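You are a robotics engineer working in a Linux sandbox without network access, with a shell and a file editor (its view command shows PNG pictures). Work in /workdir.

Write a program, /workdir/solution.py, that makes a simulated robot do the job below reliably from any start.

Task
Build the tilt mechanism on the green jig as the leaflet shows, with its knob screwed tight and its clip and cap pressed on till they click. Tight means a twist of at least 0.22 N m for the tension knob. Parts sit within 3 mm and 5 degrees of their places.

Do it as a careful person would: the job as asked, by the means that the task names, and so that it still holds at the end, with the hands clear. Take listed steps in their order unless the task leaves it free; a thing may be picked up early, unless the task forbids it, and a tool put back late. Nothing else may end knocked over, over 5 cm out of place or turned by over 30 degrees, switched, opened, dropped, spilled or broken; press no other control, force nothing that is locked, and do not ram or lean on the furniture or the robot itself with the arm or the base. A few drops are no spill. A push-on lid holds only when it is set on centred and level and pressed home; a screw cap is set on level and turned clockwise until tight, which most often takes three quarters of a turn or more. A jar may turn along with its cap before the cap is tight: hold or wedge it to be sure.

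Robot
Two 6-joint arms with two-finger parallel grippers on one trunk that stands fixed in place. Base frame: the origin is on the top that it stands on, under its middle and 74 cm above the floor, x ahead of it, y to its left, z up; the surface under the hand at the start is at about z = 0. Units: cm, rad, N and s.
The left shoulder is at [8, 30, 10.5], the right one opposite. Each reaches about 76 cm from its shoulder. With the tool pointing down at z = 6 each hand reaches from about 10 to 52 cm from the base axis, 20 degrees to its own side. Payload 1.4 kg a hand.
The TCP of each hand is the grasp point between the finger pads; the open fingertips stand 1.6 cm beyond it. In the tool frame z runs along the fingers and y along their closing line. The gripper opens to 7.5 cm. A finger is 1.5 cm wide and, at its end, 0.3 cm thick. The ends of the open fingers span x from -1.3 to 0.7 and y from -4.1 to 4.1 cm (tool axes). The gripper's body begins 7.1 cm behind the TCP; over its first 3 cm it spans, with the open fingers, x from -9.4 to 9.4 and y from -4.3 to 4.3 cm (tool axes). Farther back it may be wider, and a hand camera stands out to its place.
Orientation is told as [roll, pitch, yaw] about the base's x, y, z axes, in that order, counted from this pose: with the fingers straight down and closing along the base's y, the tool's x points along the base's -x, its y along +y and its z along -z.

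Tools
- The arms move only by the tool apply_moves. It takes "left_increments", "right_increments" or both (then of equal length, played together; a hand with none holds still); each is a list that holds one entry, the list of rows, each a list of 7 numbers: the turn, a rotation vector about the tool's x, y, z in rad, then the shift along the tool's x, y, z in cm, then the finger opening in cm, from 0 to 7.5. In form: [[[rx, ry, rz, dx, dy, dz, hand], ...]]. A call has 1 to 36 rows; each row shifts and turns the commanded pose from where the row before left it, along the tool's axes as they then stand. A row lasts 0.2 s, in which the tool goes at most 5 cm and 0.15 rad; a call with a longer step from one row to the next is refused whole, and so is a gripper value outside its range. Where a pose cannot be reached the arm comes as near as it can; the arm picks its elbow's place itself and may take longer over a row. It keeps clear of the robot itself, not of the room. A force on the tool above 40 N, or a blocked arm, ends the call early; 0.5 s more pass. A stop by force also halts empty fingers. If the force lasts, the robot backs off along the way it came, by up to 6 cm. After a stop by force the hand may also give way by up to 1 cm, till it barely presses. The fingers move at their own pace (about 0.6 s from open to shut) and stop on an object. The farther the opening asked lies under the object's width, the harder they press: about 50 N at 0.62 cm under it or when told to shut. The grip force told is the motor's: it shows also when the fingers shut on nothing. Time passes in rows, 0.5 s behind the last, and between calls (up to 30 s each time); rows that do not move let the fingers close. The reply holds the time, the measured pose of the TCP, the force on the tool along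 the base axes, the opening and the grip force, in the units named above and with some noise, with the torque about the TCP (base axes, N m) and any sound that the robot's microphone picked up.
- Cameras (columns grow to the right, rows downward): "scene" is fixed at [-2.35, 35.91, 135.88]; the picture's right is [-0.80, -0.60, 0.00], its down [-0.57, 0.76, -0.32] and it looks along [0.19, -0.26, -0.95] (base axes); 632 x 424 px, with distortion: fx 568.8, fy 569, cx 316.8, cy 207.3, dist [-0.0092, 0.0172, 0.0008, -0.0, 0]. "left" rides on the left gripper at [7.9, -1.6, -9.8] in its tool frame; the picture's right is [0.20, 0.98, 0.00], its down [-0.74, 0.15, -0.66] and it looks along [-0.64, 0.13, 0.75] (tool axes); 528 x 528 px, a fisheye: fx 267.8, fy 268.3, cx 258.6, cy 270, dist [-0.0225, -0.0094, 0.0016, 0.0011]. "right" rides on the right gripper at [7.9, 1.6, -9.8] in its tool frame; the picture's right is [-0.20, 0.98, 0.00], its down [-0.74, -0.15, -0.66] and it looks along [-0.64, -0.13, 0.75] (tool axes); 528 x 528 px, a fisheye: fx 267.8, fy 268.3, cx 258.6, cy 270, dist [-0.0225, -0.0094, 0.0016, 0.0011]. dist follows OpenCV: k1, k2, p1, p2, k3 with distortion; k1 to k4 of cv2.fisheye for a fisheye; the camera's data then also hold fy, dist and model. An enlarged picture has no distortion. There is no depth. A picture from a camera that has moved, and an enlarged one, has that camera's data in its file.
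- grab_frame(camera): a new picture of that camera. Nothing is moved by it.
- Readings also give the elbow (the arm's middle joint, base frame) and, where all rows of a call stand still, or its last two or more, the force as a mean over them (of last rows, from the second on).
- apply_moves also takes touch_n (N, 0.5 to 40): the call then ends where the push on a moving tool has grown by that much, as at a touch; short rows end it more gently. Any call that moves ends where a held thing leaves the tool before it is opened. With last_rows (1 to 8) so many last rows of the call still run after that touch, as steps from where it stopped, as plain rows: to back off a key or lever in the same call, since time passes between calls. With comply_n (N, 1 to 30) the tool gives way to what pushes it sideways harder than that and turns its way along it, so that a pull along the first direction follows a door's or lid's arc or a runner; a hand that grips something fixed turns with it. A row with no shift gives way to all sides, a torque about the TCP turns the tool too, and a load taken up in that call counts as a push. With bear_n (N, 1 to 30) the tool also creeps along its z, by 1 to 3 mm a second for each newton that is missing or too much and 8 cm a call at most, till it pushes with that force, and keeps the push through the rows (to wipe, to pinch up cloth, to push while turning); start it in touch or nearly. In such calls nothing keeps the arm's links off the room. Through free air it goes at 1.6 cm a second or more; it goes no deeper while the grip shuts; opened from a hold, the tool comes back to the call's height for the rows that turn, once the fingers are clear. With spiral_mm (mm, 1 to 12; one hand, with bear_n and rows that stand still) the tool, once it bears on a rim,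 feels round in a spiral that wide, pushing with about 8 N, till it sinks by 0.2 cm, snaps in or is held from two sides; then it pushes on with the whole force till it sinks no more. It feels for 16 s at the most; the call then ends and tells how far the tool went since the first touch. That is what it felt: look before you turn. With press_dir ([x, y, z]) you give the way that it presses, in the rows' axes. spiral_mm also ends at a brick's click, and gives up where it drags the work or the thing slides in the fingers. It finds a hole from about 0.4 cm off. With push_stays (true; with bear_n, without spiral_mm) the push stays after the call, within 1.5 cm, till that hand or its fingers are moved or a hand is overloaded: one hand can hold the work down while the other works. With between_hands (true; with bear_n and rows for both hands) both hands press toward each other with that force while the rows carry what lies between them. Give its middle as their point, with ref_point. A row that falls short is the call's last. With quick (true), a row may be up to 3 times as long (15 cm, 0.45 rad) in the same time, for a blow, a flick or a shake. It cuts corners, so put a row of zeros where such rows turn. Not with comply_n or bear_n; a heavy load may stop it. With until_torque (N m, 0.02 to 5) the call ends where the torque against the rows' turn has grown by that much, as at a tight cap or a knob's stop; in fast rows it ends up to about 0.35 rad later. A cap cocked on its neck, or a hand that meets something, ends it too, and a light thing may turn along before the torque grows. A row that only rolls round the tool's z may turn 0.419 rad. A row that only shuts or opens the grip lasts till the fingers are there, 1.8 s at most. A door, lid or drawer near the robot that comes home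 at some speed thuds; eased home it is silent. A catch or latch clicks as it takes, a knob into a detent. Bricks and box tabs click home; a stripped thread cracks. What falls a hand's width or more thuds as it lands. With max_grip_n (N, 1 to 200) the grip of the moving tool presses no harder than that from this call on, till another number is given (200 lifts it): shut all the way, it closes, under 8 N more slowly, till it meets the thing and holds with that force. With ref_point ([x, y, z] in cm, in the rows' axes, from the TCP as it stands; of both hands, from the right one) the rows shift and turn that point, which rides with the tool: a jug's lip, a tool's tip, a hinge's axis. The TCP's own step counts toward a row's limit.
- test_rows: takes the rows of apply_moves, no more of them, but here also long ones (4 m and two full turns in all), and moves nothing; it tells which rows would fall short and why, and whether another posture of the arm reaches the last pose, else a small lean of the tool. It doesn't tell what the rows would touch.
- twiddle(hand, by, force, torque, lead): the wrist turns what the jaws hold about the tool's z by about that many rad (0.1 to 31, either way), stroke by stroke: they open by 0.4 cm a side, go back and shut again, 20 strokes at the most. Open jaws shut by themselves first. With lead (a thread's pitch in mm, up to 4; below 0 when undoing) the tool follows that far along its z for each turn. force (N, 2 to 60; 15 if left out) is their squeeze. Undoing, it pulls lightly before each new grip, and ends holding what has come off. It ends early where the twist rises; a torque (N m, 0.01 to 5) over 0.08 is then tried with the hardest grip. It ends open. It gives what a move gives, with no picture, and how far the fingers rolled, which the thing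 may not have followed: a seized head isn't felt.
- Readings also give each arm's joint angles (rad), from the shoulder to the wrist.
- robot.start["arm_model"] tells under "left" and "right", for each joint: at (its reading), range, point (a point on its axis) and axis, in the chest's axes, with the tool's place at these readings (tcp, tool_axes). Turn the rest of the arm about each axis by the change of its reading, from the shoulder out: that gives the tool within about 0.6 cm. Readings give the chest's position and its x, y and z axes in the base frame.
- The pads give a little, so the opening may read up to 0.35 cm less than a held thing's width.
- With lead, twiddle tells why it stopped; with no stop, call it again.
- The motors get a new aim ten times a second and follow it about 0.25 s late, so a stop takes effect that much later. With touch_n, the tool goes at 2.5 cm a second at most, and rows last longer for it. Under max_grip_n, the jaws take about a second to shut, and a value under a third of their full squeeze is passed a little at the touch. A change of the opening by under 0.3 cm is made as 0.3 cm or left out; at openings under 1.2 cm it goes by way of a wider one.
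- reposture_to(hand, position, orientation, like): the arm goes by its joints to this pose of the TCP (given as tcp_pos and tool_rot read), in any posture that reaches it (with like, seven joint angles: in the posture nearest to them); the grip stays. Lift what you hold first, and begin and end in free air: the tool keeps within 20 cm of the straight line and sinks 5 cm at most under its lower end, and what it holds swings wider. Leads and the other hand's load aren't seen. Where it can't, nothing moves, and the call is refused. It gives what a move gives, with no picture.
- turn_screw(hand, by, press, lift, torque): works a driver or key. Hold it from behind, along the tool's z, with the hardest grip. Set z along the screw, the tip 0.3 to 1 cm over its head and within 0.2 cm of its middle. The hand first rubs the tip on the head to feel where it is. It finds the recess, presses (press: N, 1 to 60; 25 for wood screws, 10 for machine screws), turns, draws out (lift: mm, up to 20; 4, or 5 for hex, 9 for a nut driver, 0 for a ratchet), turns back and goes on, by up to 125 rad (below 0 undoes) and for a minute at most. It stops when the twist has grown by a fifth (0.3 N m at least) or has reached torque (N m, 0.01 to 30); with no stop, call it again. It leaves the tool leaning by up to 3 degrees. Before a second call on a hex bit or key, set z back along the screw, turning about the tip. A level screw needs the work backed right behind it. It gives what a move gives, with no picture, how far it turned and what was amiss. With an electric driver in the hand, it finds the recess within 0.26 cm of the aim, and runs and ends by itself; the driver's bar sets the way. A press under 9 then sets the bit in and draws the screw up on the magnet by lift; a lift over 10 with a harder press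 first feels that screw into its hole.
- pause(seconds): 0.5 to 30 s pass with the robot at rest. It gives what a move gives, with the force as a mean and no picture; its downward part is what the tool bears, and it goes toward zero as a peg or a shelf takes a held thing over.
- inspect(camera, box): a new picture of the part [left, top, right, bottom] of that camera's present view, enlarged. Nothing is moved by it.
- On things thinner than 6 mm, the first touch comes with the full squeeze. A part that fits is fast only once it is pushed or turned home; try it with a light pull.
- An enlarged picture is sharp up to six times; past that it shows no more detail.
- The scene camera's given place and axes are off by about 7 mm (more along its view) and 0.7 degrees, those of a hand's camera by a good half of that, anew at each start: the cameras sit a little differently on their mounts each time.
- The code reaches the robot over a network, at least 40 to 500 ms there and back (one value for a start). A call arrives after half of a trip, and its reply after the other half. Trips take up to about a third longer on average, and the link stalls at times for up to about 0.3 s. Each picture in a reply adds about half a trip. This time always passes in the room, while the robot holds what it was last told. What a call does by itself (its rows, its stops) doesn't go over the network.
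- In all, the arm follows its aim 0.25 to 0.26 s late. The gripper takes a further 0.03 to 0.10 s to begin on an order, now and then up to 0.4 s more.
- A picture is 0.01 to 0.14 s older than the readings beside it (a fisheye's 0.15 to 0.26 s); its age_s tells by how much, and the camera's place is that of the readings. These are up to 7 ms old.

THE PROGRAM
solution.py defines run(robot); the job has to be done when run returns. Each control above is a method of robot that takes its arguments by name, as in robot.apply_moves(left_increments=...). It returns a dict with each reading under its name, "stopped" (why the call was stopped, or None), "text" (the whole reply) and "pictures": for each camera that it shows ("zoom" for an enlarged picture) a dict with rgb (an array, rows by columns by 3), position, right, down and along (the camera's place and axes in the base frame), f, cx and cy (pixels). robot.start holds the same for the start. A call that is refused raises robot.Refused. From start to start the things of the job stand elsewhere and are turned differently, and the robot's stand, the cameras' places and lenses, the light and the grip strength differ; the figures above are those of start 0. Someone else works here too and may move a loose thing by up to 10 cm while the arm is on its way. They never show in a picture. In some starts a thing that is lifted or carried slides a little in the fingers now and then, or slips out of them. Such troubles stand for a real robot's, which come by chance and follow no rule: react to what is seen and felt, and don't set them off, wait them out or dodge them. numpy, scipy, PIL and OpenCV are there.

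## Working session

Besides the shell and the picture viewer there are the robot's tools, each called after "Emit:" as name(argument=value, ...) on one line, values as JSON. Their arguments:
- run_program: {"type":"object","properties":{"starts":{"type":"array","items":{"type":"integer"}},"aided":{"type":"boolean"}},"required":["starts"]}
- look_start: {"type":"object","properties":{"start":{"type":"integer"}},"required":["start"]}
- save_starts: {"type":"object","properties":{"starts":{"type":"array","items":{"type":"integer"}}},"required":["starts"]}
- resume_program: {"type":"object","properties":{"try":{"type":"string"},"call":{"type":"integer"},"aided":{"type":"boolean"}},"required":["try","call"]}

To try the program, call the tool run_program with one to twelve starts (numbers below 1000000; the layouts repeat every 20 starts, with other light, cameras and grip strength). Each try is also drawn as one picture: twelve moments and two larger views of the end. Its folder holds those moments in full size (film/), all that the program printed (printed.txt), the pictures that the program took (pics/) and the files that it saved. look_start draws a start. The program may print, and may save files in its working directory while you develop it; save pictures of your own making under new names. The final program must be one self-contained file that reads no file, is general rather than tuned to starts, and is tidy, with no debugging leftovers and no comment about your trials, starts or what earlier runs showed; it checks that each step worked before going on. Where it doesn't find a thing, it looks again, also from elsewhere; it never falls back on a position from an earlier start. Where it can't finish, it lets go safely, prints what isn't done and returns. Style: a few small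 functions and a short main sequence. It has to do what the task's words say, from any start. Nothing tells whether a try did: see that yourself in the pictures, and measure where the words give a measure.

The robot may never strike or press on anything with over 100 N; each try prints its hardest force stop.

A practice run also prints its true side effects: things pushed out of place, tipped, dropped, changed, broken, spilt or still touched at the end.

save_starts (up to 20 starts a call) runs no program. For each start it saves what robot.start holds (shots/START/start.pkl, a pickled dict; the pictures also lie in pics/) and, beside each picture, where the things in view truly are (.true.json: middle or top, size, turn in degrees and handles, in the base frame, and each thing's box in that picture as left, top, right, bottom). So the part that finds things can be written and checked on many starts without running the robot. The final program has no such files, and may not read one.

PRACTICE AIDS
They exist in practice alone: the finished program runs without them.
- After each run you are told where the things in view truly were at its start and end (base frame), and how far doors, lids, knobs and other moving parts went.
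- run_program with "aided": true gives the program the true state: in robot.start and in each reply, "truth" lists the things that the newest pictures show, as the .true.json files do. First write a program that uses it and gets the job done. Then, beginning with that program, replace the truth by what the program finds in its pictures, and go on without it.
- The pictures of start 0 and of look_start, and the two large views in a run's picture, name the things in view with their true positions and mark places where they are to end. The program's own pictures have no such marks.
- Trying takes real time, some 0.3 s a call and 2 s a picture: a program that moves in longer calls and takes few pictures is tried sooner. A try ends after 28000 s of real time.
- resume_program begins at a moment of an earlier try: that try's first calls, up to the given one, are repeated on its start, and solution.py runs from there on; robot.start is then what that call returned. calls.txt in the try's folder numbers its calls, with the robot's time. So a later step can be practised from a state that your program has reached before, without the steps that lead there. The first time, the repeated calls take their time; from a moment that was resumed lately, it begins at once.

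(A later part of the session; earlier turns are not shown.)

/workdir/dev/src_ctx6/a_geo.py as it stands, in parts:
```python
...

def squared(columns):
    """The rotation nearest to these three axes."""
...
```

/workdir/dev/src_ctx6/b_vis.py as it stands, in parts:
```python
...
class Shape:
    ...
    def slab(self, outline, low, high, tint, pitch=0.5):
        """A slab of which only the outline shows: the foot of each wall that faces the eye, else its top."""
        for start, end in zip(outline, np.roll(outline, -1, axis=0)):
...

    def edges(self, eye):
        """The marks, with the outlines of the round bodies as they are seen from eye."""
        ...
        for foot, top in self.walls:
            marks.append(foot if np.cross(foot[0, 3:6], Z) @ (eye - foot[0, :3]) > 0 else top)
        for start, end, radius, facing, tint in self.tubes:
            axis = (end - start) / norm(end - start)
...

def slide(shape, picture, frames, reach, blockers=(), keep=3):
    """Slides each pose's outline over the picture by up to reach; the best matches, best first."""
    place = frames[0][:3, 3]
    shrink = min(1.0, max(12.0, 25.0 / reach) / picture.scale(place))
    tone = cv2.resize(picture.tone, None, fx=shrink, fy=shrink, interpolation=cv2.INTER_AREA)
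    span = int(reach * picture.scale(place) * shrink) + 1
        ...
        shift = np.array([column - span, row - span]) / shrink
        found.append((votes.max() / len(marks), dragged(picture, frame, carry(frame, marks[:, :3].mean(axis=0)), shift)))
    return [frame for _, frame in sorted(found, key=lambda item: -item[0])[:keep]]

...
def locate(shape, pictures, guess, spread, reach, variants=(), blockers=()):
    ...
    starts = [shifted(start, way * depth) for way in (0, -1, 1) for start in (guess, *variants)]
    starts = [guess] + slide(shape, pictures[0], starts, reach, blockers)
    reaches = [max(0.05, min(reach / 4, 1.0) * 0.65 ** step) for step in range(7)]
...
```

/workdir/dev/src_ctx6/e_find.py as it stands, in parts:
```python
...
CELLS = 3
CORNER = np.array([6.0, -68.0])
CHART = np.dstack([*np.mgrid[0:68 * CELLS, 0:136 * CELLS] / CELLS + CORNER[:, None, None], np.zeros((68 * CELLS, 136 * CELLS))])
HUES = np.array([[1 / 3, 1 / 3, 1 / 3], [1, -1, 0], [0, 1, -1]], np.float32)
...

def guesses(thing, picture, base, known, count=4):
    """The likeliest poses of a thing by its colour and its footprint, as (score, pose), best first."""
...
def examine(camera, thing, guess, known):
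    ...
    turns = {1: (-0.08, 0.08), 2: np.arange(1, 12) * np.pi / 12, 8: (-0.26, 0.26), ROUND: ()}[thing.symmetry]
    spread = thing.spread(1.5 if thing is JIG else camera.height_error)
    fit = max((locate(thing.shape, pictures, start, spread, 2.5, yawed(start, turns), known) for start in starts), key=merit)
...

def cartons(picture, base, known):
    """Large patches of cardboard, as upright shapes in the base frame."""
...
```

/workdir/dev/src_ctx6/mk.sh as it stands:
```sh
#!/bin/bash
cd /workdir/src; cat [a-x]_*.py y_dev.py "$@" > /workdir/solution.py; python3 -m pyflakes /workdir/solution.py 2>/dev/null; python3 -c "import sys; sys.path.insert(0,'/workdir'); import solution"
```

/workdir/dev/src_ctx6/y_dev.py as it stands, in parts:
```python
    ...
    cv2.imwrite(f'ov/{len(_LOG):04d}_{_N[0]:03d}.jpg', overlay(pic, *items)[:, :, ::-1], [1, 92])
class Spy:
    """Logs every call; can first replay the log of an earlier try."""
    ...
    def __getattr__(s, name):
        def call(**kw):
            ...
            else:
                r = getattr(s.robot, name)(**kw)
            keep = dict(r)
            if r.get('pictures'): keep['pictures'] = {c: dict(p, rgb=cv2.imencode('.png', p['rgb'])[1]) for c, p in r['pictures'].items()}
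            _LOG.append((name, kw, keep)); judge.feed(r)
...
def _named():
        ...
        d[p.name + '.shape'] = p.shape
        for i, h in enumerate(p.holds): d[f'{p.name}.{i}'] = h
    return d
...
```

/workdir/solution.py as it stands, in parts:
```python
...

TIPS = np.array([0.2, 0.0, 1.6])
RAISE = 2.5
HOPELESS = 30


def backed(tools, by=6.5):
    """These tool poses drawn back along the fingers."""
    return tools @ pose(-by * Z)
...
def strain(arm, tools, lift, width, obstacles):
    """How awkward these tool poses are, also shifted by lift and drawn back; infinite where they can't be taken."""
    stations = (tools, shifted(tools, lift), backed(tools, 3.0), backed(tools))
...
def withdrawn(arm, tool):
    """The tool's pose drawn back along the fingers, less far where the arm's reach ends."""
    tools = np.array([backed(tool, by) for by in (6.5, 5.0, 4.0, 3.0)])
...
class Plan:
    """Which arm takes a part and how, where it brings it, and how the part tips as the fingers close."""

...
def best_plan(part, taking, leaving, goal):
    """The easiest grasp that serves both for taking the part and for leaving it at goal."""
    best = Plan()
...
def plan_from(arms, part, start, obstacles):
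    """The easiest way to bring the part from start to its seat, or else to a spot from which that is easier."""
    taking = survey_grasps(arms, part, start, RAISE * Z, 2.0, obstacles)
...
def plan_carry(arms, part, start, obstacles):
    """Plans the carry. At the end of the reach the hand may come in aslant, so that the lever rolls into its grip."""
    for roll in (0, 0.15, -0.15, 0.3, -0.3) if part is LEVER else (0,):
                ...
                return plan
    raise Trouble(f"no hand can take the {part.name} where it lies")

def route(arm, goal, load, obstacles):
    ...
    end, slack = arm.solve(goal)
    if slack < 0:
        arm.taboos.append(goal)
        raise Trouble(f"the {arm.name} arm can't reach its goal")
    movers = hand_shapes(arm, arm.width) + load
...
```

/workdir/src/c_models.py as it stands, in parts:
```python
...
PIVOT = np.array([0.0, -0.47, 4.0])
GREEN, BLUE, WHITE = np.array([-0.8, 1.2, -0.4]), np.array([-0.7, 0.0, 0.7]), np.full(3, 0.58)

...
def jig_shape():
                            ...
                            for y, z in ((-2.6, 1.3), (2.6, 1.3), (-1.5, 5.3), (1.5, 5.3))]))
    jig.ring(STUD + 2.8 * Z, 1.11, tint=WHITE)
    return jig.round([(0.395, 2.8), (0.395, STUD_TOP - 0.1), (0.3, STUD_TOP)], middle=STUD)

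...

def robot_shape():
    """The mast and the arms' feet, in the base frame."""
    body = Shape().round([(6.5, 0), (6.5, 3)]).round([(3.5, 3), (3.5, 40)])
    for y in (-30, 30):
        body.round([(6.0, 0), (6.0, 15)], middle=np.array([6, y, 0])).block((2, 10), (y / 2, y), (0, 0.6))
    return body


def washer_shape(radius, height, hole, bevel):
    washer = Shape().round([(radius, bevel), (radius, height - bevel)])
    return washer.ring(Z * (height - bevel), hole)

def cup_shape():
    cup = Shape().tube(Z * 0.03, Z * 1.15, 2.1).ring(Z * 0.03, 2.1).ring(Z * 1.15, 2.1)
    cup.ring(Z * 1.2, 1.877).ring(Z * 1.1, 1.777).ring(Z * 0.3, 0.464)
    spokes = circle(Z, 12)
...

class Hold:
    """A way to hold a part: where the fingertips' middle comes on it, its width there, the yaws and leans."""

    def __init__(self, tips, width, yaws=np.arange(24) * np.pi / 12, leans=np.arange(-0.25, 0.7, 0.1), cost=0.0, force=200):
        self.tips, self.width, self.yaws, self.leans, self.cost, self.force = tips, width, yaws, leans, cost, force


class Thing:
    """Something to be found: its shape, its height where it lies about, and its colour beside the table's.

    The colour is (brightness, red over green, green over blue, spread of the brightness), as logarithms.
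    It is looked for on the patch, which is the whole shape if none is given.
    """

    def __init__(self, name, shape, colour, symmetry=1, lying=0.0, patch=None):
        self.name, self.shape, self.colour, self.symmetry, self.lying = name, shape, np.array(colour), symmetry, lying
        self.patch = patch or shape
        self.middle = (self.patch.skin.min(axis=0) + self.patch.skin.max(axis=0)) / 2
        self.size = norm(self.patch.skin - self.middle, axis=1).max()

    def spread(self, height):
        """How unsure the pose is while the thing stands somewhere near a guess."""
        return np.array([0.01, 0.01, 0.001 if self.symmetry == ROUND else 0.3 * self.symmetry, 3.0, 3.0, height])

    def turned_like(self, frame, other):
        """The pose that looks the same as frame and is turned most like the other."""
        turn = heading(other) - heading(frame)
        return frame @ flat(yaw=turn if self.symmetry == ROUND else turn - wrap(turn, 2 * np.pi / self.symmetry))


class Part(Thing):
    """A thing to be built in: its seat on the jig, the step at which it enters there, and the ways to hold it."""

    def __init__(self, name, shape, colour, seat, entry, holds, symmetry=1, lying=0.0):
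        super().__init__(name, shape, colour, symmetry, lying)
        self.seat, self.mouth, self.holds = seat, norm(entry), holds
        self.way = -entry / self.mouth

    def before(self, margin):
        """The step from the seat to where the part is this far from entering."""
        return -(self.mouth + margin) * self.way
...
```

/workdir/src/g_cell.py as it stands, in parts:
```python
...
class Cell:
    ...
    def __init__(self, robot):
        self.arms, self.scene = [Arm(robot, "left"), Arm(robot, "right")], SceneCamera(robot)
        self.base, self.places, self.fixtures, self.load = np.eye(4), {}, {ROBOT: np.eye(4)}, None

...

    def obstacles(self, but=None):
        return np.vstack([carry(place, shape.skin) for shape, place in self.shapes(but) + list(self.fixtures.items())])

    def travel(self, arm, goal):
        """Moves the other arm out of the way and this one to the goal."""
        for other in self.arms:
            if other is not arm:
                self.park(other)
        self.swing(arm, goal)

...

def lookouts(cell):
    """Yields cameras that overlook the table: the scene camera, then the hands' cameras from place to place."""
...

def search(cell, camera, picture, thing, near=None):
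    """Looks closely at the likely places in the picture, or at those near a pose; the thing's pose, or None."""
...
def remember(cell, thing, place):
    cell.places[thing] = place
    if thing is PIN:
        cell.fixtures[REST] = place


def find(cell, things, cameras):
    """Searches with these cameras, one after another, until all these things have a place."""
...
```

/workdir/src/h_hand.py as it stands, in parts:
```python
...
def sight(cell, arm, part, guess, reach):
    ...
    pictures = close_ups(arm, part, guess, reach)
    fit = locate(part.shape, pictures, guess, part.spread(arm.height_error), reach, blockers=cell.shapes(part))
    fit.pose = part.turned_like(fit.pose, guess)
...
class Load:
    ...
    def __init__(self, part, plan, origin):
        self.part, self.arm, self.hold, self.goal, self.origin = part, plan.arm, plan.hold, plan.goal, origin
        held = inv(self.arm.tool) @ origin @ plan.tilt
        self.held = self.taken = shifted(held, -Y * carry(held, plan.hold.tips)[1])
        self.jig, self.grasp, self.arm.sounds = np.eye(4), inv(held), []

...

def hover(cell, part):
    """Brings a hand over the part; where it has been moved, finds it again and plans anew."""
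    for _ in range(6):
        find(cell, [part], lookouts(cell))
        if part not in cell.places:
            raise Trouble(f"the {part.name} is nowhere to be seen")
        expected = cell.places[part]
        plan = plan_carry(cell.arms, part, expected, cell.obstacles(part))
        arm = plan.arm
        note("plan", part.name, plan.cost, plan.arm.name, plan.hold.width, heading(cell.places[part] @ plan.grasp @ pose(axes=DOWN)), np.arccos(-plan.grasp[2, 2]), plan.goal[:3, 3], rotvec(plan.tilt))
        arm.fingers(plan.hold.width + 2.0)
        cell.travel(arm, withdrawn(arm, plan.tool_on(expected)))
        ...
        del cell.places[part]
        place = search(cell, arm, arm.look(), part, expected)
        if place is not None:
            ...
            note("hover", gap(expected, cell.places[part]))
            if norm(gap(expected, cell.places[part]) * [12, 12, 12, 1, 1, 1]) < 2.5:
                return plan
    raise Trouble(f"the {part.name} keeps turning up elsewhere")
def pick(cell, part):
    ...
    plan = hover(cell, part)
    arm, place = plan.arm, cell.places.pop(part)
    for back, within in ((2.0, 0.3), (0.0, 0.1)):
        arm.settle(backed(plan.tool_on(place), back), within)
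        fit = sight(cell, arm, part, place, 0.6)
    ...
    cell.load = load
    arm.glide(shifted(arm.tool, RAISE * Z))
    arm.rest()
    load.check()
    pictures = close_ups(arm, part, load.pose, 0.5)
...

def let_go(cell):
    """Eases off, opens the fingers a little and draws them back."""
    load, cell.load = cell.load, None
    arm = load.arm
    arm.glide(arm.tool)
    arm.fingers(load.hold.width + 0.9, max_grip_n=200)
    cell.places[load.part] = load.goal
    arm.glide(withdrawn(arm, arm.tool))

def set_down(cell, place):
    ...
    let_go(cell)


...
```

View /workdir/pics/a.png

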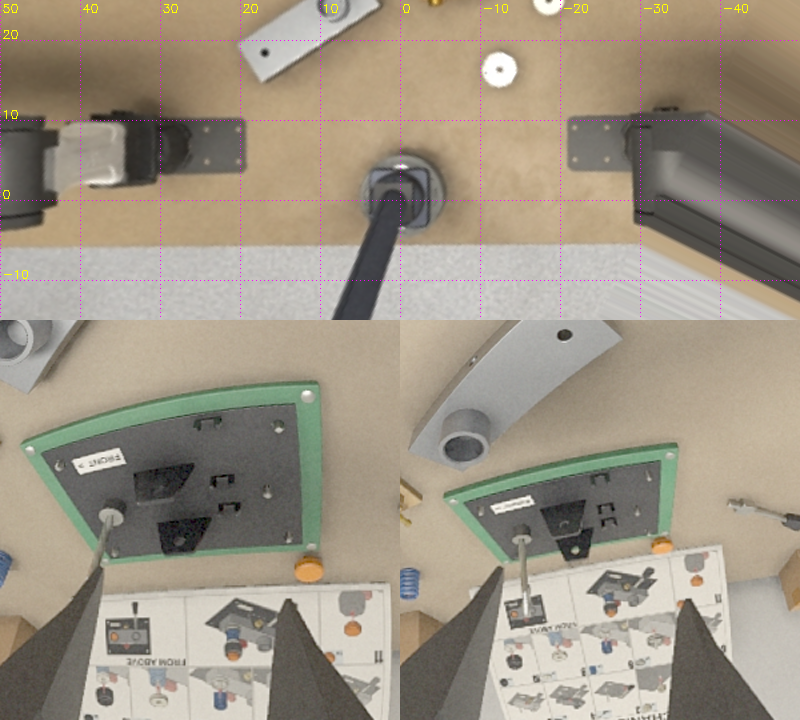

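```bash
cd /workdir/src; PYTHONPATH=/workdir/dev python3 - <<'EOF'
from ed import *
# ---- vision
sub('b_vis.py', '''            marks.append(foot if np.cross(foot[0, 3:6], Z) @ (eye - foot[0, :3]) > 0 else top)
''', '''            way = 1 if foot[0, 4] * (eye[0] - foot[0, 0]) > foot[0, 3] * (eye[1] - foot[0, 1]) else -1
            for rim, side in ((foot, way), (top, -way)):
                if way * side * way * np.sign(eye[2] - rim[0, 2]) > 0:
                    marks.append(rim * np.repeat([1, 1, side], 3))
'''.replace('way * side * way * np.sign(eye[2] - rim[0, 2]) > 0', 'way * (eye[2] - rim[0, 2]) > 0'))
sub('b_vis.py', '"""A slab of which only the outline shows: the foot of each wall that faces the eye, else its top."""',
    '"""A slab of which only the outline shows; tint is the colour step into it."""')
sub('b_vis.py', '''    def edges(self, eye):''', '''    def add(self, other, place):
        """Takes in the solids of another shape that stands at this pose."""
        self.solids += [faces @ inv(place) for faces in other.solids]
        self.skin = np.vstack([self.skin, carry(place, other.skin)])
        return self

    def edges(self, eye):''')
sub('b_vis.py', '''def slide(shape, picture, frames, reach, blockers=(), keep=3):
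    """Slides each pose's outline over the picture by up to reach; the best matches, best first."""
    place = frames[0][:3, 3]
    shrink = min(1.0, max(12.0, 25.0 / reach) / picture.scale(place))
''', '''def slide(shape, picture, frames, reach, grain, blockers=(), keep=3):
    """Slides each pose's outline over the picture, shrunk to grain pixels a cm; the best matches, best first."""
    place = frames[0][:3, 3]
    shrink = min(1.0, grain / picture.scale(place))
''')
sub('b_vis.py', '''        found.append((votes.max() / len(marks), dragged(picture, frame, carry(frame, marks[:, :3].mean(axis=0)), shift)))
    return [frame for _, frame in sorted(found, key=lambda item: -item[0])[:keep]]''',
'''        found.append((votes.max() / len(marks), frame, carry(frame, marks[:, :3].mean(axis=0)), shift))
    return [dragged(picture, *match) for _, *match in sorted(found, key=lambda item: -item[0])[:keep]]''')
sub('b_vis.py', 'slide(shape, pictures[0], starts, reach, blockers)', 'slide(shape, pictures[0], starts, reach, max(12.0, 25.0 / reach), blockers)')
sub('a_geo.py', '''def squared(columns):''', '''def unit(vector):
    return vector / max(norm(vector), 1e-9)


def squared(columns):''')

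# ---- models
sub('c_models.py', '''    jig.ring(STUD + 2.8 * Z, 1.11, tint=WHITE)
''', '''    jig.ring(STUD + 2.8 * Z, 1.11, tint=WHITE).solid(np.vstack([STUD + 1.1 * circle(Z, 12) + Z * z for z in (1.3, 2.78)]))
''')
redo('c_models.py', 'def robot_shape(', '''
def robot_shape():
    """The mast and the arms' feet, in the base frame."""
    body = Shape().round([(5.5, 0), (5.5, 3)]).round([(3.5, 3), (3.5, 40)])
    for way in (-1, 1):
        body.round([(5.5, 0), (5.5, 15)], middle=np.array([6, 30 * way, 0])).block((3.5, 10.5), (20 * way, 40 * way), (0, 0.6))
    return body
''')
s = open('c_models.py').read()
s = s[:s.index('class Hold:')] + '''class Hold:
    """A way to hold a part: a point on it, its width there, the hand's yaws and leans, and how far the tips go past."""

    def __init__(self, point, width, yaws=ALL_YAWS, leans=np.arange(-0.25, 0.7, 0.1), depth=0.0, cost=0.0, force=200):
        self.point, self.width, self.leans, self.cost, self.force = point, width, np.array(leans), cost, force
        self.allowed = np.isin(np.arange(ROUND), np.round(np.multiply(yaws, 12 / np.pi)) % ROUND)[:, None]
        self.grasps = np.array([[hand_pose(point, yaw, lean) @ pose(depth * Z - TIPS) for lean in leans] for yaw in ALL_YAWS])


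class Thing:
    """Something to be found: its shape, its height where it lies about, and its colour beside the table's.

    The colour is (brightness, red over green, green over blue, spread of the brightness), as logarithms.
    It is looked for on the patch, which is the whole shape if none is given.
    """

    def __init__(self, name, shape, colour, symmetry=1, lying=0.0, patch=None):
        self.name, self.shape, self.colour, self.symmetry, self.lying = name, shape, np.array(colour), symmetry, lying
        self.patch = patch or shape
        self.middle = (self.patch.skin.min(axis=0) + self.patch.skin.max(axis=0)) / 2
        self.size = norm(self.patch.skin - self.middle, axis=1).max()

    def spread(self, guess, height):
        """How unsure the pose is while the thing stands somewhere near a guess."""
        yaw = 0.001 if self.symmetry == ROUND else 0.3 * self.symmetry
        return np.array([0.01, 0.01, yaw if guess[2, 2] > 0.99 else 0.3, 3.0, 3.0, height])


class Falls:
    """How a part may lie after a fall: the angles about a hinge at which it rests, and further ways to hold it then."""

    def __init__(self, rests, holds, hinge=Y, reversible=False):
        self.rests, self.holds, self.hinge, self.reversible = rests, holds, hinge, reversible


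class Part(Thing):
    """A thing to be built in: its seat on the jig, the step at which it enters there, and the ways to hold it."""

    def __init__(self, name, shape, colour, seat, entry, holds, falls, symmetry=1, lying=0.0):
        super().__init__(name, shape, colour, symmetry, lying)
        self.seat, self.mouth, self.holds, self.falls = seat, norm(entry), holds, falls
        self.way = -entry / self.mouth
        self.flip = pivoted(self.middle, np.pi * X)

    def before(self, margin):
        """The step from the seat to where the part is this far from entering."""
        return -(self.mouth + margin) * self.way

    def turned_like(self, frame, other):
        """The pose that looks the same as frame and is turned most like the other."""
        if self.falls.reversible and frame[:3, 2] @ other[:3, 2] < 0:
            frame = frame @ self.flip
        turn = heading(inv(frame) @ other)
        return frame @ flat(yaw=turn if self.symmetry == ROUND else turn - wrap(turn, 2 * np.pi / self.symmetry))

    def grounded(self, frame):
        """This pose lowered onto the table."""
        return shifted(frame, -Z * (frame[2, 3] if frame[2, 2] > 0.9999 else carry(frame, self.shape.skin)[:, 2].min()))

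    def tipped(self, angle):
        return self.grounded(pose(axes=rot(angle * self.falls.hinge)))

    def laid(self, frame):
        """The pose in which the part comes to rest when it is let go like this over the table."""
        ups = [frame[:3, :3] @ rot(Z * 2 * np.pi * turn / self.symmetry) @ rot(-angle * self.falls.hinge) @ Z
               for angle in self.falls.rests for turn in range(self.symmetry)]
        up = max(ups, key=lambda one: one[2])
        return self.grounded(pivoted(carry(frame, self.middle), unit(np.cross(up, Z)) * np.arccos(min(up[2], 1))) @ frame)

    def disorder(self, frame):
        """0 if the part lies as the parts are laid out, 1 if it rests otherwise on the table, 2 if it leans on something."""
        if frame[2, 2] > 0.997 and abs(frame[2, 3] - self.lying) < 0.9:
            return 0
        return 1 if norm(gap(frame, self.laid(frame)) * [14, 14, 14, 0, 0, 1]) < 0.9 else 2

    def spread(self, guess, height):
        return np.maximum(super().spread(guess, height), np.repeat([0.06 * (self.disorder(guess) == 2), 0], 3))


def round_part(name, shape, colour, seat, mouth, width, tips, waist, rests, symmetry=ROUND, force=200):
    """A round part that goes straight down into its seat; it is held at the height tips, or across its waist."""
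    hold = Hold(tips * Z, width, ALL_YAWS[::ROUND // symmetry], force=force)
    spare = Hold(waist * Z, width, leans=ALL_LEANS, depth=min(waist - tips, 0.7), cost=0.4, force=force)
    return Part(name, shape, colour, pose(seat), mouth * Z, [hold], Falls(rests, [spare], Y, np.pi not in rests), symmetry)


def on_stud(height):
    return STUD + height * Z, STUD_TOP - height


JIG = Thing("green jig", jig_shape(), (-0.3, -0.38, 0.07, 0.5), patch=jig_rim())
ROBOT, LEAFLET, REST = robot_shape(), leaflet_shape(), rest_shape()
STOP = round_part("rubber stop", washer_shape(1.1, 1.5, 0.4, 0.1), (0.37, -0.08, -0.08, 0.35), (0, 7.4, 1.3), 1.1,
                  2.2, 0.45, 0.75, (0, SIDE), force=18)
LEVER = Part("height lever", lever_shape(), (-0.3, -0.11, -0.18, 1.0), flat((0.08, 4.07, 1.3)), 1.15 * Z,
             [Hold(0.35 * Z, 2.2, BOTH_WAYS, (0.15, 0.25, 0.35, 0.45, 0.55))],
             Falls((0,), [Hold(0.35 * Z, 2.2, BOTH_WAYS, cost=1.1), Hold((-5, 0, 0.45), 0.8, BOTH_WAYS, cost=1.2)], X))
HOUSING = Part("rocker housing", housing_shape(), (-0.1, -0.13, -0.2, 0.5), flat(STUD + (-0.08, 0.05, 2.8), -SIDE), 9.3 * Z,
               [Hold((-10.14, 0, 3.0), 3.73, (SIDE - off, SIDE + off), cost=off) for off in ALL_YAWS[:5]],
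               Falls((0, SIDE, -SIDE), [Hold((-10.14, 0, 4.0), 3.73, (SIDE, -SIDE), ALL_LEANS, 0.7, 0.6)], X))
PIN = Part("pivot pin", pin_shape(), (-0.2, 0.08, 0.45, 0.6), flat(PIVOT - 3.3 * X), -8.25 * X,
           [Hold((-1.0, 0, -0.55), 1.8, (0.0,), (0.45, 0.55))],
           Falls((0.064,), [Hold(-0.75 * X, 1.8, BOTH_WAYS, ALL_LEANS, 0.5, 1.1), Hold(2.5 * X, 0.8, BOTH_WAYS, ALL_LEANS, 0.4, 1.2)]),
           lying=2.6)
CLIP = Part("pin clip", clip_shape(), (-0.25, 0.7, -0.05, 0.6), flat(PIVOT * Y + (3.85, 0, 1.3)), 4.0 * Z,
            [Hold(4.6 * Z, 2.37, BOTH_WAYS), Hold(4.6 * Z, 1.19, (-SIDE, SIDE), cost=0.12)],
            Falls((1.511,), [Hold(4.9 * Z, 2.37, BOTH_WAYS, ALL_LEANS, 0.3, 0.12)]), 2, lying=1.0)
CUP = round_part("spring cup", cup_shape(), (0.2, -0.11, -0.15, 0.6), *on_stud(5.38), 4.2, 0.35, 0.6, (0, SIDE, np.pi))
SPRING = round_part("tension spring", spring_shape(), (-0.3, -0.36, -0.52, 0.6), *on_stud(5.68), 3.4, 1.4, 2.0, (0, SIDE))
DISC = round_part("thrust disc", washer_shape(1.9, 0.9, 0.43, 0.08), (0.5, -0.1, -0.13, 0.35), *on_stud(9.68),
                  3.8, 0.3, 0.45, (0, SIDE))
KNOB = round_part("tension knob", knob_shape(), (-0.75, -0.11, -0.19, 0.45), *on_stud(10.58), 4.99, 0.6, 1.5, (0, SIDE, np.pi), 8)
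CAP = round_part("knob cap", cap_shape(), (-0.1, 0.38, 0.5, 0.5), STUD + 12.8 * Z, 0.8, 3.2, 1.0, 1.3, (0, 0.9, SIDE, np.pi))
PARTS = [STOP, LEVER, HOUSING, PIN, CLIP, CUP, SPRING, DISC, KNOB, CAP]


'''
s = s.replace('''GREEN, BLUE, WHITE =''', '''TIPS = np.array([0.2, 0.0, 1.6])
ROUND, SIDE = 24, np.pi / 2
ALL_YAWS, ALL_LEANS, BOTH_WAYS = np.arange(ROUND) * np.pi / 12, np.arange(-3.15, 3.1, 0.1), (0.0, np.pi)
GREEN, BLUE, WHITE =''')
s = s.replace('''    return washer.ring(Z * (height - bevel), hole)''', '''    return washer.ring(Z * (height - bevel), hole).ring(Z * bevel, hole)''')
s = s.replace('''    cup.ring(Z * 1.2, 1.877).ring(Z * 1.1, 1.777).ring(Z * 0.3, 0.464)''', '''    cup.ring(Z * 1.2, 1.877).ring(Z * 1.1, 1.777).ring(Z * 0.3, 0.464).ring(Z * 0.03, 0.464)''')
open('c_models.py', 'w').write(s)

# ---- finding
sub('e_find.py', '''CORNER = np.array([6.0, -68.0])
CHART = np.dstack([*np.mgrid[0:68 * CELLS, 0:136 * CELLS] / CELLS + CORNER[:, None, None], np.zeros((68 * CELLS, 136 * CELLS))])''',
'''CORNER = np.array([-5.0, -68.0])
CHART = np.dstack([*np.mgrid[0:79 * CELLS, 0:136 * CELLS] / CELLS + CORNER[:, None, None], np.zeros((79 * CELLS, 136 * CELLS))])
LOOSE = np.array([0.3, 0.3, 0.3, 2.0, 2.0, 2.0])''')
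redo('e_find.py', 'def guesses(', '''
def guesses(thing, rest, picture, base, known, count=4):
    """The likeliest poses of a thing that lies as in rest, by its colour and its footprint, as (score, pose), best first."""
    middle = carry(rest, thing.middle)
    rest = shifted(rest, middle * (-1, -1, 0))
    colours, seen = chart(picture, base, middle[2], known)
    like, seen = likeness(colours, thing.colour) * seen, seen.astype(np.float32)
    half = int((thing.size + 1.5) * CELLS)
    yaws = np.arange(48) * np.pi / 24 if thing.symmetry == 1 or rest[2, 2] < 0.9 else [0.0]
    scores = []
    for yaw in yaws:
        inside = paint(np.zeros((2 * half + 1,) * 2, np.float32),
                       [carry(flat(yaw=yaw) @ rest, hull)[:, :2] * CELLS + half for hull in thing.patch.hulls])
        around = cv2.dilate(inside, np.ones((9, 9))) - cv2.dilate(inside, np.ones((3, 3)))
        means = [summed(like, area) / np.maximum(summed(seen, area), least * area.sum())
                 for area, least in ((inside, 0.7), (around, 0.3))]
        scores.append(means[0] - 2 * means[1])
    best, which, found = np.max(scores, axis=0), np.argmax(scores, axis=0), []
    while len(found) < count and best.max() > max([0.1] + [0.5 * score for score, _ in found]):
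        cell = np.unravel_index(np.argmax(best), best.shape)
        found.append((best[cell], base @ flat(CHART[cell], yaws[which[cell]]) @ rest))
        best[norm(CHART - CHART[cell], axis=2) < 1.5 + thing.size / 2] = 0
    return found
''')
sub('e_find.py', 'spread = thing.spread(1.5 if', 'spread = thing.spread(guess, 1.5 if')
sub('e_find.py', '''def cartons(''', '''def attitudes(part):
    """Poses in all the ways that a fallen part may lean, with its middle at the origin."""
    rests, hinge = part.falls.rests, part.falls.hinge
    angles = np.arange(0, max(rests) + 0.1, np.pi / 10) if part.symmetry > 2 else np.add.outer(rests, np.arange(-2, 3) * 0.3).ravel()
    pitches = (0,) if part.symmetry > 2 or part is PIN else (0, -0.2, 0.2)
    yaws = np.arange(0, 2 * np.pi, np.pi / (12 if part.size < 4 else 24))
    return [pose(axes=rot(yaw * Z) @ rot(pitch * np.cross(hinge, Z)) @ rot(angle * hinge)) @ pose(-part.middle)
            for angle in angles for pitch in pitches for yaw in (yaws if angle or part.symmetry <= 2 else yaws[:3])]


def settled(part, fit, pictures, known, obstacles, height_error):
    """Has a loosely fitted part rest on the table if the pictures allow it, else touch what it leans on."""
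    middle = carry(fit.pose, part.middle)
    ray, rest = unit(middle - pictures[0].pose[:3, 3]), part.laid(fit.pose)
    rest = shifted(rest, (carry(rest, part.middle) - middle)[2] * (ray / min(ray[2], -0.3) - Z))
    if norm(gap(fit.pose, rest)[:3]) < 0.3 and obstacles.distance(carry(rest, part.shape.skin) + 0.3 * Z).min() > 0:
        resting = refine(part.shape, pictures, rest, part.spread(rest, height_error), (0.3, 0.2, 0.1, 0.06, 0.05), known)
        if merit(resting) > 0.8 * merit(fit):
            return Fit(resting.pose, max(resting.share, fit.share), max(resting.count, fit.count))
    steps = np.outer(np.linspace(-1.5, 1.5, 61), ray)
    room = obstacles.distance(carry(fit.pose, part.shape.skin) + steps[:, None]).min(axis=1)
    best = np.argmin(np.abs(room) + 0.25 * norm(steps, axis=1))
    return Fit(shifted(fit.pose, steps[best]), fit.share, fit.count) if abs(room[best]) < 0.6 else Fit(fit.pose)


def examine_fallen(camera, part, guess, reach, known, obstacles):
    """Fits a part that may lie anyhow within reach of the guess, on the table or on other things."""
    pictures = close_ups(camera, part, guess, reach)
    sight_line = np.linspace(pictures[0].pose[:3, 3], carry(guess, part.middle), 200)
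    ray = unit(sight_line[-1] - sight_line[0])
    point = sight_line[np.argmax(np.r_[obstacles.distance(sight_line[1:]) < 0, True])]
    starts = [shifted(attitude, point - back * ray) for back in (0, 1.5, 3.5) for attitude in attitudes(part)]
    starts = [guess] + slide(part.shape, pictures[0], starts, reach, np.clip(30 / part.size, 4, 14), known, 20)
    reaches = np.geomspace(np.clip(part.size / 6, 0.4, 1.0), 0.05, 7)
    fits = sorted((refine(part.shape, pictures, start, LOOSE, reaches, known) for start in starts), key=merit)
    fit = max((settled(part, fit, pictures, known, obstacles, camera.height_error) for fit in fits[-6:]), key=merit)
    if part.falls.reversible and fit.pose[2, 2] < 0:
        fit.pose = fit.pose @ part.flip
    note("fallen", part.name, camera.name, fit.share, fit.count, part.disorder(fit.pose), judge(part, fit.pose, np.eye(4)), "est tilt", np.degrees(np.arccos(np.clip(fit.pose[2, 2], -1, 1))))
    show(pictures[-1], (part.shape, fit.pose))
    return fit


def cartons(''')
EOF
cat > f_plan.py <<'EOF'
# ---------------------------------------------------------------- planning

RAISE = 2.5
HOPELESS = 40


def backed(tools, by=6.5):
    """These tool poses drawn back along the fingers."""
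    return tools @ pose(-by * Z)


def hand_shapes(arm, width):
    return [(hand_shape(round(min(width, 7.5), 1), arm.side), np.eye(4)), (camera_shape(arm.side), np.eye(4))]


def clearance(tools, movers, obstacles):
    """For each tool pose, the least distance of the shapes that ride with the tool from the obstacles' edges."""
    result = np.empty(len(tools))
    for index, tool in enumerate(tools):
        near = carry(inv(tool), obstacles.skin[norm(obstacles.skin - tool[:3, 3], axis=1) < 22])
        result[index] = min(shape.distance(carry(inv(place), near)).min(initial=9.0) for shape, place in movers)
    return result


def intrusion(tools, movers, obstacles):
    """For each tool pose, how far the hand's corners dig into the obstacles or the table; its body keeps a margin."""
    corners = np.vstack([hull for shape, _ in movers for hull in shape.hulls])
    placed = corners @ np.swapaxes(tools[:, :3, :3], 1, 2) + tools[:, None, :3, 3]
    return np.maximum(0, np.where(corners[:, 2] < -2, 0.6, 0) - obstacles.distance(placed)).max(axis=1)


def strain(arm, tools, lift, width, obstacles):
    """How awkward these tool poses are, also shifted by lift and drawn back; infinite where they can't be taken."""
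    movers, cost = hand_shapes(arm, width), np.full(len(tools), np.inf)
    lean = np.arccos(np.clip(-tools[:, 2, 2], -1, 1))
    good = np.flatnonzero(lean < 1.2)
    good = good[intrusion(tools[good], movers, obstacles) < 0.3]
    if len(good):
        joints, slack = arm.reach(tools[good])
        good, joints, slack = good[slack > 0.05], joints[slack > 0.05], slack[slack > 0.05]
    if len(good):
        tools, lean = tools[good], lean[good]
        stations = np.array([tools, shifted(tools, lift), backed(tools, 3.0), backed(tools)])
        slacks = arm.reach(stations[1:], np.array([joints] * 3))[1]
        slack = np.minimum(slack, slacks[:2].min(axis=0))
        room = np.min([clearance(poses, movers, obstacles) for poses in stations], axis=0)
        cost[good] = (np.where(slack > 0.05, 10 * np.maximum(0, 0.2 - np.clip(slacks[2], -0.1, slack)), np.inf)
                      + 0.15 * joints[:, 5] ** 2 + lean / 2 + 4 * np.maximum(0, lean - 0.5)
                      + 1.5 * np.maximum(0, 1.0 - room) + 40 * np.maximum(0, 0.1 - room)
                      + 40 * intrusion(tools, movers, obstacles))
    return cost


def withdrawn(arm, tool):
    """The tool's pose drawn back along the fingers, less far where the arm's reach ends."""
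    tools = np.array([backed(tool, by) for by in (6.5, 5.0, 4.0, 3.0)])
    return tools[np.argmax(np.r_[arm.reach(tools[:-1])[1] > 0.04, True])]


class Plan:
    """Which arm takes a part and how, where it brings it, and how the part tips as the fingers close."""

    def __init__(self, cost=np.inf, arm=None, hold=None, grasp=None, goal=None):
        self.cost, self.arm, self.hold, self.grasp, self.goal = cost, arm, hold, grasp, goal
        self.tilt, self.seats = np.eye(4), False

    def tool_on(self, place):
        return place @ self.tilt @ self.grasp


def lift_off(part, place, obstacles):
    """The step up that gets the part clear of what it lies among."""
    lifts = np.outer(np.arange(RAISE, 13), Z)
    room = clearance([shifted(place, lift) for lift in lifts], [(part.shape, np.eye(4))], obstacles)
    return lifts[np.argmax(room > 0.4) if part.disorder(place) == 2 else 0]


def play_at(part, place):
    """By how much the fingers open wider than the part."""
    return 1.4 if part.disorder(place) == 2 else 2.0


def survey_grasps(ways, place, lift, play, obstacles):
    """For each arm and hold, the strain of each grasp on a part at this place; ways tells which grasps to try."""
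    tables = {}
    for (arm, hold), wanted in ways.items():
        wanted = np.broadcast_to(wanted, hold.grasps.shape[:2])
        tables[arm, hold] = np.full(wanted.shape, np.inf)
        tables[arm, hold][wanted] = strain(arm, place @ hold.grasps[wanted], lift, hold.width + play, obstacles) + hold.cost / 2
    return tables


def best_plan(part, taking, leaving, goal):
    """The easiest grasp that serves both for taking the part and for leaving it at goal."""
    best = Plan()
    for (arm, hold), costs in taking.items():
        for turn in range(part.symmetry):
            total = costs + np.roll(leaving[arm, hold], -turn * ROUND // part.symmetry, axis=0)
            index = np.unravel_index(np.argmin(total), total.shape)
            if total[index] < best.cost:
                best = Plan(total[index], arm, hold, hold.grasps[index], goal @ flat(yaw=2 * np.pi * turn / part.symmetry))
    return best


def free_spots(part, angle, obstacles):
    """Poses on the table before and beside the jig, tipped by this angle, where the part has room around it."""
    yaws = np.arange(8) * np.pi / 4 if angle else np.arange(-2, 3) * np.pi / 4 + heading(part.seat) if part.symmetry == 1 else [0]
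    tipped = part.tipped(angle)
    tipped = shifted(tipped, carry(tipped, part.middle) * (-1, -1, 0)) if angle else tipped
    spots = np.array([flat((x, y, 0), yaw) @ tipped for x in np.arange(-22, 3, 4) for y in np.arange(-24, 25, 4) for yaw in yaws])
    room = clearance(spots, [(part.shape, np.eye(4))], obstacles)
    return spots[np.argsort(-np.minimum(room, 5) + norm(spots[:, :3, 3] + 12 * X, axis=1) / 50)[:min(32, (room > 2).sum())]]


def release_angles(part, start):
    """How the part may be tipped when it is put down on the way: it stands up from a small tilt by itself."""
    if part.disorder(start) == 0:
        return () if part.lying else (0,)
    if part.lying or len(part.falls.rests) == 1:
        return part.falls.rests
    return (0, 0.4, SIDE, 1.7) if part.symmetry > 2 else (0, 0.4, -0.4, SIDE, -SIDE)


def plan_from(arms, part, start, obstacles):
    """The easiest way to bring the part from start to its seat, or else to a spot from which that is easier."""
    holds = part.holds + (part.falls.holds if part.disorder(start) else [])
    ways = {(arm, hold): hold.allowed for arm in arms for hold in holds}
    taking = survey_grasps(ways, start, lift_off(part, start, obstacles), play_at(part, start), obstacles)
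    seating = survey_grasps(ways, part.seat, part.before(1.3), 0.8, obstacles)
    seating = {(arm, hold): costs + 25 * hold.cost ** 2 for (arm, hold), costs in seating.items()}
    best = best_plan(part, taking, seating, part.seat)
    best.cost, best.seats = best.cost + 7 * part.disorder(start), True
    least = min(costs.min() for costs in taking.values())
    usable = {(arm, hold): hold.allowed & (costs < HOPELESS).any(axis=0) for (arm, hold), costs in taking.items()}
    for angle in release_angles(part, start) if best.cost > 4.0 else ():
        for spot in free_spots(part, angle, obstacles):
            rest = part.laid(spot)
            detour = 1.5 + 7 * part.disorder(rest)
            if best.cost < max(4.5, least + detour + 2.5) or least > HOPELESS:
                break
            plan = best_plan(part, taking, survey_grasps(usable, spot, RAISE * Z, 1.0, obstacles), spot)
            if plan.cost + detour < best.cost:
                onward = survey_grasps(ways, rest, RAISE * Z, 2.0, obstacles)
                plan.cost += detour + min(best_plan(part, onward, seating, part.seat).cost, righting(part, rest, onward))
                best = min(best, plan, key=lambda one: one.cost)
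    return best


def righting(part, rest, taking):
    """The strain of taking a part that lies on its side so that it can be stood up."""
    if part.lying or not part.disorder(rest):
        return np.inf
    return 5 + min(costs[:, np.abs(hold.leans) < 1.1].min() for (_, hold), costs in taking.items())


def plan_carry(arms, part, start, obstacles):
    """Plans the carry. At the end of the reach the hand may come in aslant, so that the lever rolls into its grip."""
    tilts = [np.eye(4), part.flip] if part.falls.reversible and start[2, 2] < 0.5 else [np.eye(4)]
    if part is LEVER:
        tilts += [shifted(pivoted(part.holds[0].point, roll * X), 0.1 * Z) for roll in (0.07, -0.07, 0.15, -0.15, 0.3, -0.3)]
    for _ in range(8):
        best = Plan()
        for tilt in tilts:
            plan = plan_from(arms, part, start @ tilt, obstacles)
            plan.tilt = tilt
            best = min(best, plan, key=lambda one: one.cost)
            if best.cost < 7 or (part is LEVER and best.cost < HOPELESS):
                break
        if best.cost > HOPELESS:
            break
        ends = ((best.tool_on(start), RAISE * Z), (best.goal @ best.grasp, part.before(1.3) if best.seats else RAISE * Z))
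        if all(best.arm.can_take([withdrawn(best.arm, tool), tool, shifted(tool, lift)]) for tool, lift in ends):
            return best
    raise Trouble(f"no hand can take the {part.name} where it lies")


EOF
sed -n '/^def route/,$p' ../dev/src_ctx6/f_plan.py >> f_plan.py
PYTHONPATH=/workdir/dev python3 - <<'EOF'
from ed import *
sub('f_plan.py', '''    if slack < 0:
        raise''', '''    if slack < 0:
        arm.taboos.append(goal)
        raise''')
sub('f_plan.py', '''shifted(pivoted(part.holds[0].point, roll * X), 0.1 * Z) for roll in (0.07, -0.07, 0.15, -0.15, 0.3, -0.3)]''',
 '''shifted(pivoted(part.holds[0].point, roll * X), 1.3 * abs(roll) * Z) for roll in (0.15, -0.15, 0.3, -0.3)]''')
sub('g_cell.py', 'self.base, self.places, self.fixtures, self.load = np.eye(4), {}, {ROBOT: np.eye(4)}, None',
    'self.base, self.places, self.fixtures, self.fallen, self.load = np.eye(4), {}, {ROBOT: np.eye(4)}, {}, None')
redo('g_cell.py', '    def obstacles(self', '''
    def obstacles(self, but=None):
        """The table and all that is known to be on it, as one shape."""
        world = Shape()
        world.solids.append(np.array([[0, 0, 1.0, 0]]))
        for shape, place in self.shapes(but) + list(self.fixtures.items()):
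            world.add(shape, place)
        return world
''')
redo('g_cell.py', 'def lookouts(', '''
def overlook(cell, arm, points):
    """Yields the arm each time that its camera looks down on another of these points."""
    for point in points:
        tool = view_of(cell, arm, point)
        if tool is not None:
            arm.fingers(7.5)
            cell.travel(arm, tool)
            arm.rest()
            yield arm


def lookouts(cell):
    """Yields cameras that overlook the table: the scene camera, then the hands' cameras from place to place."""
    for arm in cell.arms:
        cell.park(arm)
    arm.rest()
    yield cell.scene
    for arm in cell.arms:
        points = [(x, y * arm.side, 0) for x, y in ((22, 48), (46, 42), (28, 26), (48, 20), (38, 2), (18, 8))]
        yield from overlook(cell, arm, carry(cell.base, points))
''')
redo('g_cell.py', 'def search(', '''
def search(cell, camera, thing, near=None):
    """Looks closely at the likely places in the camera's view, or at those near a pose; the thing's pose, or None."""
    picture, fallen = camera.look(), thing in cell.fallen
    fixtures = [item for item in cell.fixtures.items() if item[0] is not REST]
    known = cell.shapes(thing) + fixtures

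    def fit_near(guess, reach):
        if fallen:
            return examine_fallen(camera, thing, guess, reach, known, cell.obstacles(thing))
        return examine(camera, thing, guess, known)

    best = Fit(None) if near is None else fit_near(near, 6.0)
    rest, masks = (thing.tipped(thing.falls.rests[0]), fixtures) if fallen else (pose(thing.lying * Z), known)
    for score, guess in guesses(thing, rest, picture, cell.base, masks) if best.share < SURE else ():
        if near is not None and norm(carry(guess, thing.middle) - carry(near, thing.middle)) > 14:
            continue
        note("guess", thing.name, float(score), guess[:3, 3])
        best = max(best, fit_near(guess, 2.5), key=lambda fit: fit.share * (fit.count > 15))
        if best.share > SURE:
            break
    expected = near is not None and best.count > 15 and norm(gap(near, best.pose)[3:]) < 1.5
    return best.pose if best.share > LEAST_SHARE[thing] * (0.75 if expected else 1) and best.count > 15 else None
''')
sub('g_cell.py', '''    if thing is PIN:
''', '''    if thing is PIN and not PIN.disorder(place):
''')
redo('g_cell.py', 'def find(', '''
def find(cell, things, cameras, near=None):
    """Searches with these cameras, one after another, until all these things have a place."""
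    for camera in cameras if any(thing not in cell.places for thing in things) else ():
        for thing in things:
            place = None if thing in cell.places else search(cell, camera, thing, near)
            if place is not None:
                remember(cell, thing, place)
        if all(thing in cell.places for thing in things):
            break
''')
sub('h_hand.py', 'part.spread(arm.height_error)', 'part.spread(guess, arm.height_error)')
sub('h_hand.py', 'plan.hold.tips', 'plan.hold.point')
sub('h_hand.py', 'self.part, self.arm, self.hold, self.goal, self.origin = part, plan.arm, plan.hold, plan.goal, origin',
    'self.part, self.arm, self.hold, self.goal, self.seats = part, plan.arm, plan.hold, plan.goal, plan.seats')
sub('h_hand.py', 'self.jig, self.grasp, self.arm.sounds = np.eye(4), inv(held), []', 'self.jig, self.origin, self.grasp, self.arm.sounds = np.eye(4), origin @ plan.tilt, inv(held), []')
sub('h_hand.py', '''def hover(cell, part):''', '''def find_again(cell, part):
    """Looks for a part that has no place: first around where it has fallen, then everywhere."""
    if part in cell.fallen and part not in cell.places:
        near = part.laid(cell.fallen[part])
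        point = carry(near, part.middle)
        for arm in sorted(cell.arms, key=lambda one: norm(one.tool[:3, 3] - point)):
            find(cell, [part], overlook(cell, arm, (point, point + (5, -5 * arm.side, 0))), near)
    find(cell, [part], lookouts(cell))
    if part not in cell.places:
        raise Trouble(f"the {part.name} is nowhere to be seen")


def hover(cell, part):''')
sub('h_hand.py', '''        find(cell, [part], lookouts(cell))
        if part not in cell.places:
            raise Trouble(f"the {part.name} is nowhere to be seen")
        expected''', '''        find_again(cell, part)
        expected''')
sub('h_hand.py', "plan.goal[:3, 3], rotvec(plan.tilt))", "plan.goal[:3, 3], rotvec(plan.tilt), 'goal tilt', np.arccos(np.clip(plan.goal[2, 2], -1, 1)), plan.seats)")
sub('h_hand.py', 'arm.fingers(plan.hold.width + 2.0)', 'arm.fingers(plan.hold.width + play_at(part, expected))')
sub('h_hand.py', 'search(cell, arm, arm.look(), part, expected)', 'search(cell, arm, part, expected)')
sub('h_hand.py', '''            if norm(gap(expected, cell.places[part]) * [12, 12, 12, 1, 1, 1]) < 2.5:
''', '''            moved = norm(gap(expected, cell.places[part]) * [12, 12, 12, 1, 1, 1])
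            if moved < 2.5 and part.disorder(place) == part.disorder(expected):
''')
sub('h_hand.py', '''    arm, place = plan.arm, cell.places.pop(part)
''', '''    arm, place = plan.arm, cell.places.pop(part)
    cell.fallen[part] = place
''')
sub('h_hand.py', '''    arm.glide(shifted(arm.tool, RAISE * Z))
    arm.rest()
    load.check()''', '''    arm.glide(shifted(arm.tool, lift_off(part, place, cell.obstacles())))
    arm.rest()
    load.check()''')
redo('h_hand.py', 'def let_go(', '''
def let_go(cell):
    """Opens the fingers a little and draws them back."""
    load, cell.load = cell.load, None
    load.arm.fingers(load.hold.width + 0.9, max_grip_n=200)
    cell.places[load.part] = load.goal
    load.arm.glide(withdrawn(load.arm, load.arm.tool))
''')
sub('h_hand.py', '''    load.arm.settle(load.tool_at(0.1 * Z), 0.15)
    let_go(cell)
''', '''    load.arm.glide(load.tool_at(0.8 * Z))
    load.arm.settle(load.tool_at(0.1 * Z), 0.2, pace=0.4)
    let_go(cell)
    cell.fallen[load.part] = place
    if place[2, 2] < 0.99 and place[2, 3] < 3:
        cell.places[load.part] = load.part.laid(place)
''')
sub('i_job.py', '''    load = pick(cell, part)
    while load.goal[2, 3] < 0.5:
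        set_down(cell, load.goal)
        load = pick(cell, part)
''', '''    for _ in range(5):
        load = pick(cell, part)
        practice_drop(part)
        if load.seats:
            break
        set_down(cell, load.goal)
    else:
        raise Trouble(f"the {part.name} can't be brought into a good grip")
''')
sub('i_job.py', '''    let_go(cell)
    confirm(cell, load)
''', '''    load.arm.glide(load.arm.tool)
    let_go(cell)
    confirm(cell, load)
''')
sub('i_job.py', '''    load = cell.load
    if load and load.arm.width > EMPTY:
''', '''    load = cell.load
    if load:
        cell.fallen[load.part] = load.pose
    if load and load.arm.width > EMPTY:
''')
sub('i_job.py', '''            last = trouble
''', '''            last = trouble
            cell.fallen.setdefault(part, cell.places.get(part, part.seat))
''')
sub('i_job.py', 'heading(stroke[0] @ pose(axes=DOWN)))', 'len(stroke) and heading(stroke[0] @ pose(axes=DOWN)))')
sub('y_dev.py', '''            else:
                r = getattr(s.robot, name)(**kw)
''', '''            elif name == 'apply_moves' and DROP.get('now') and len(next(iter(kw.values()))[0]) > 4:
                key = next(iter(kw)); rows = [list(x) for x in kw[key][0]]; k = DROP['rng'].integers(0, len(rows) - 1); DROP['now'] = False
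                for row in rows[k:]: row[6] = 7.5
                s.robot.apply_moves(**{key: [rows[:k + 3]]})
                r = dict(s.robot.apply_moves(**{key: [[[0] * 7]]}), stopped='practice'); note('PRACTICE DROP at row', k, 'of', len(rows))
            else:
                r = getattr(s.robot, name)(**kw)
''')
sub('y_dev.py', '''class Spy:''', '''DROP = dict(parts=set())
def practice_drop(part):
    if part in DROP['parts']: DROP['parts'].remove(part); DROP['now'] = True
class Spy:''')
sub('y_dev.py', "for i, h in enumerate(p.holds)", "for i, h in enumerate(p.holds + p.falls.holds)")
EOF
./mk.sh z_all.py; cd ../dev; time python3 t2.py 0 6 9 18
```

```text
Traceback (most recent call last):
  File "/workdir/dev/t2.py", line 20, in <module>
    try: p=plan_carry(cell.arms,part,cell.places[part],cell.obstacles(part))
           ~~~~~~~~~~^^^^^^^^^^^^^^^^^^^^^^^^^^^^^^^^^^^^^^^^^^^^^^^^^^^^^^^
  File "/workdir/solution.py", line 1205, in plan_carry
    plan = plan_from(arms, part, start @ tilt, obstacles)
  File "/workdir/solution.py", line 1169, in plan_from
    taking = survey_grasps(ways, start, lift_off(part, start, obstacles), play_at(part, start), obstacles)
  File "/workdir/solution.py", line 1130, in survey_grasps
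    tables[arm, hold][wanted] = strain(arm, place @ hold.grasps[wanted], lift, hold.width + play, obstacles) + hold.cost / 2
                                ~~~~~~^^^^^^^^^^^^^^^^^^^^^^^^^^^^^^^^^^^^^^^^^^^^^^^^^^^^^^^^^^^^^^^^^^^^^^
  File "/workdir/solution.py", line 1085, in strain
    slacks = arm.reach(stations[1:], np.array([joints] * 3))[1]
             ~~~~~~~~~^^^^^^^^^^^^^^^^^^^^^^^^^^^^^^^^^^^^^^
  File "/workdir/solution.py", line 792, in reach
    joints, slack = self.solve(goals, joints)
                    ~~~~~~~~~~^^^^^^^^^^^^^^^
  File "/workdir/solution.py", line 788, in solve
    return self.chain.solve(goals, self.chain.seeds(inv(self.base) @ goals) if joints is None else joints, self.forward)
           ~~~~~~~~~~~~~~~~^^^^^^^^^^^^^^^^^^^^^^^^^^^^^^^^^^^^^^^^^^^^^^^^^^^^^^^^^^^^^^^^^^^^^^^^^^^^^^^^^^^^^^^^^^^^^
  File "/workdir/solution.py", line 728, in solve
    miss, rates = gap(tool, goals) * weights, rates * weights
                  ~~~^^^^^^^^^^^^^
  File "/workdir/solution.py", line 71, in gap
    turn = rotvec(goal[..., :3, :3] @ np.swapaxes(start[..., :3, :3], -1, -2))
  File "/workdir/solution.py", line 32, in rotvec
    return Rotation.from_matrix(frames[..., :3, :3]).as_rotvec()
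           ~~~~~~~~~~~~~~~~~~~~^^^^^^^^^^^^^^^^^^^^^
  File "scipy/spatial/transform/_rotation.pyx", line 1128, in scipy.spatial.transform._rotation.Rotation.from_matrix
ValueError: Expected `matrix` to have shape (3, 3) or (N, 3, 3), got (3, 151, 3, 3)

real	0m1.069s
user	0m1.179s
sys	0m0.067s
```

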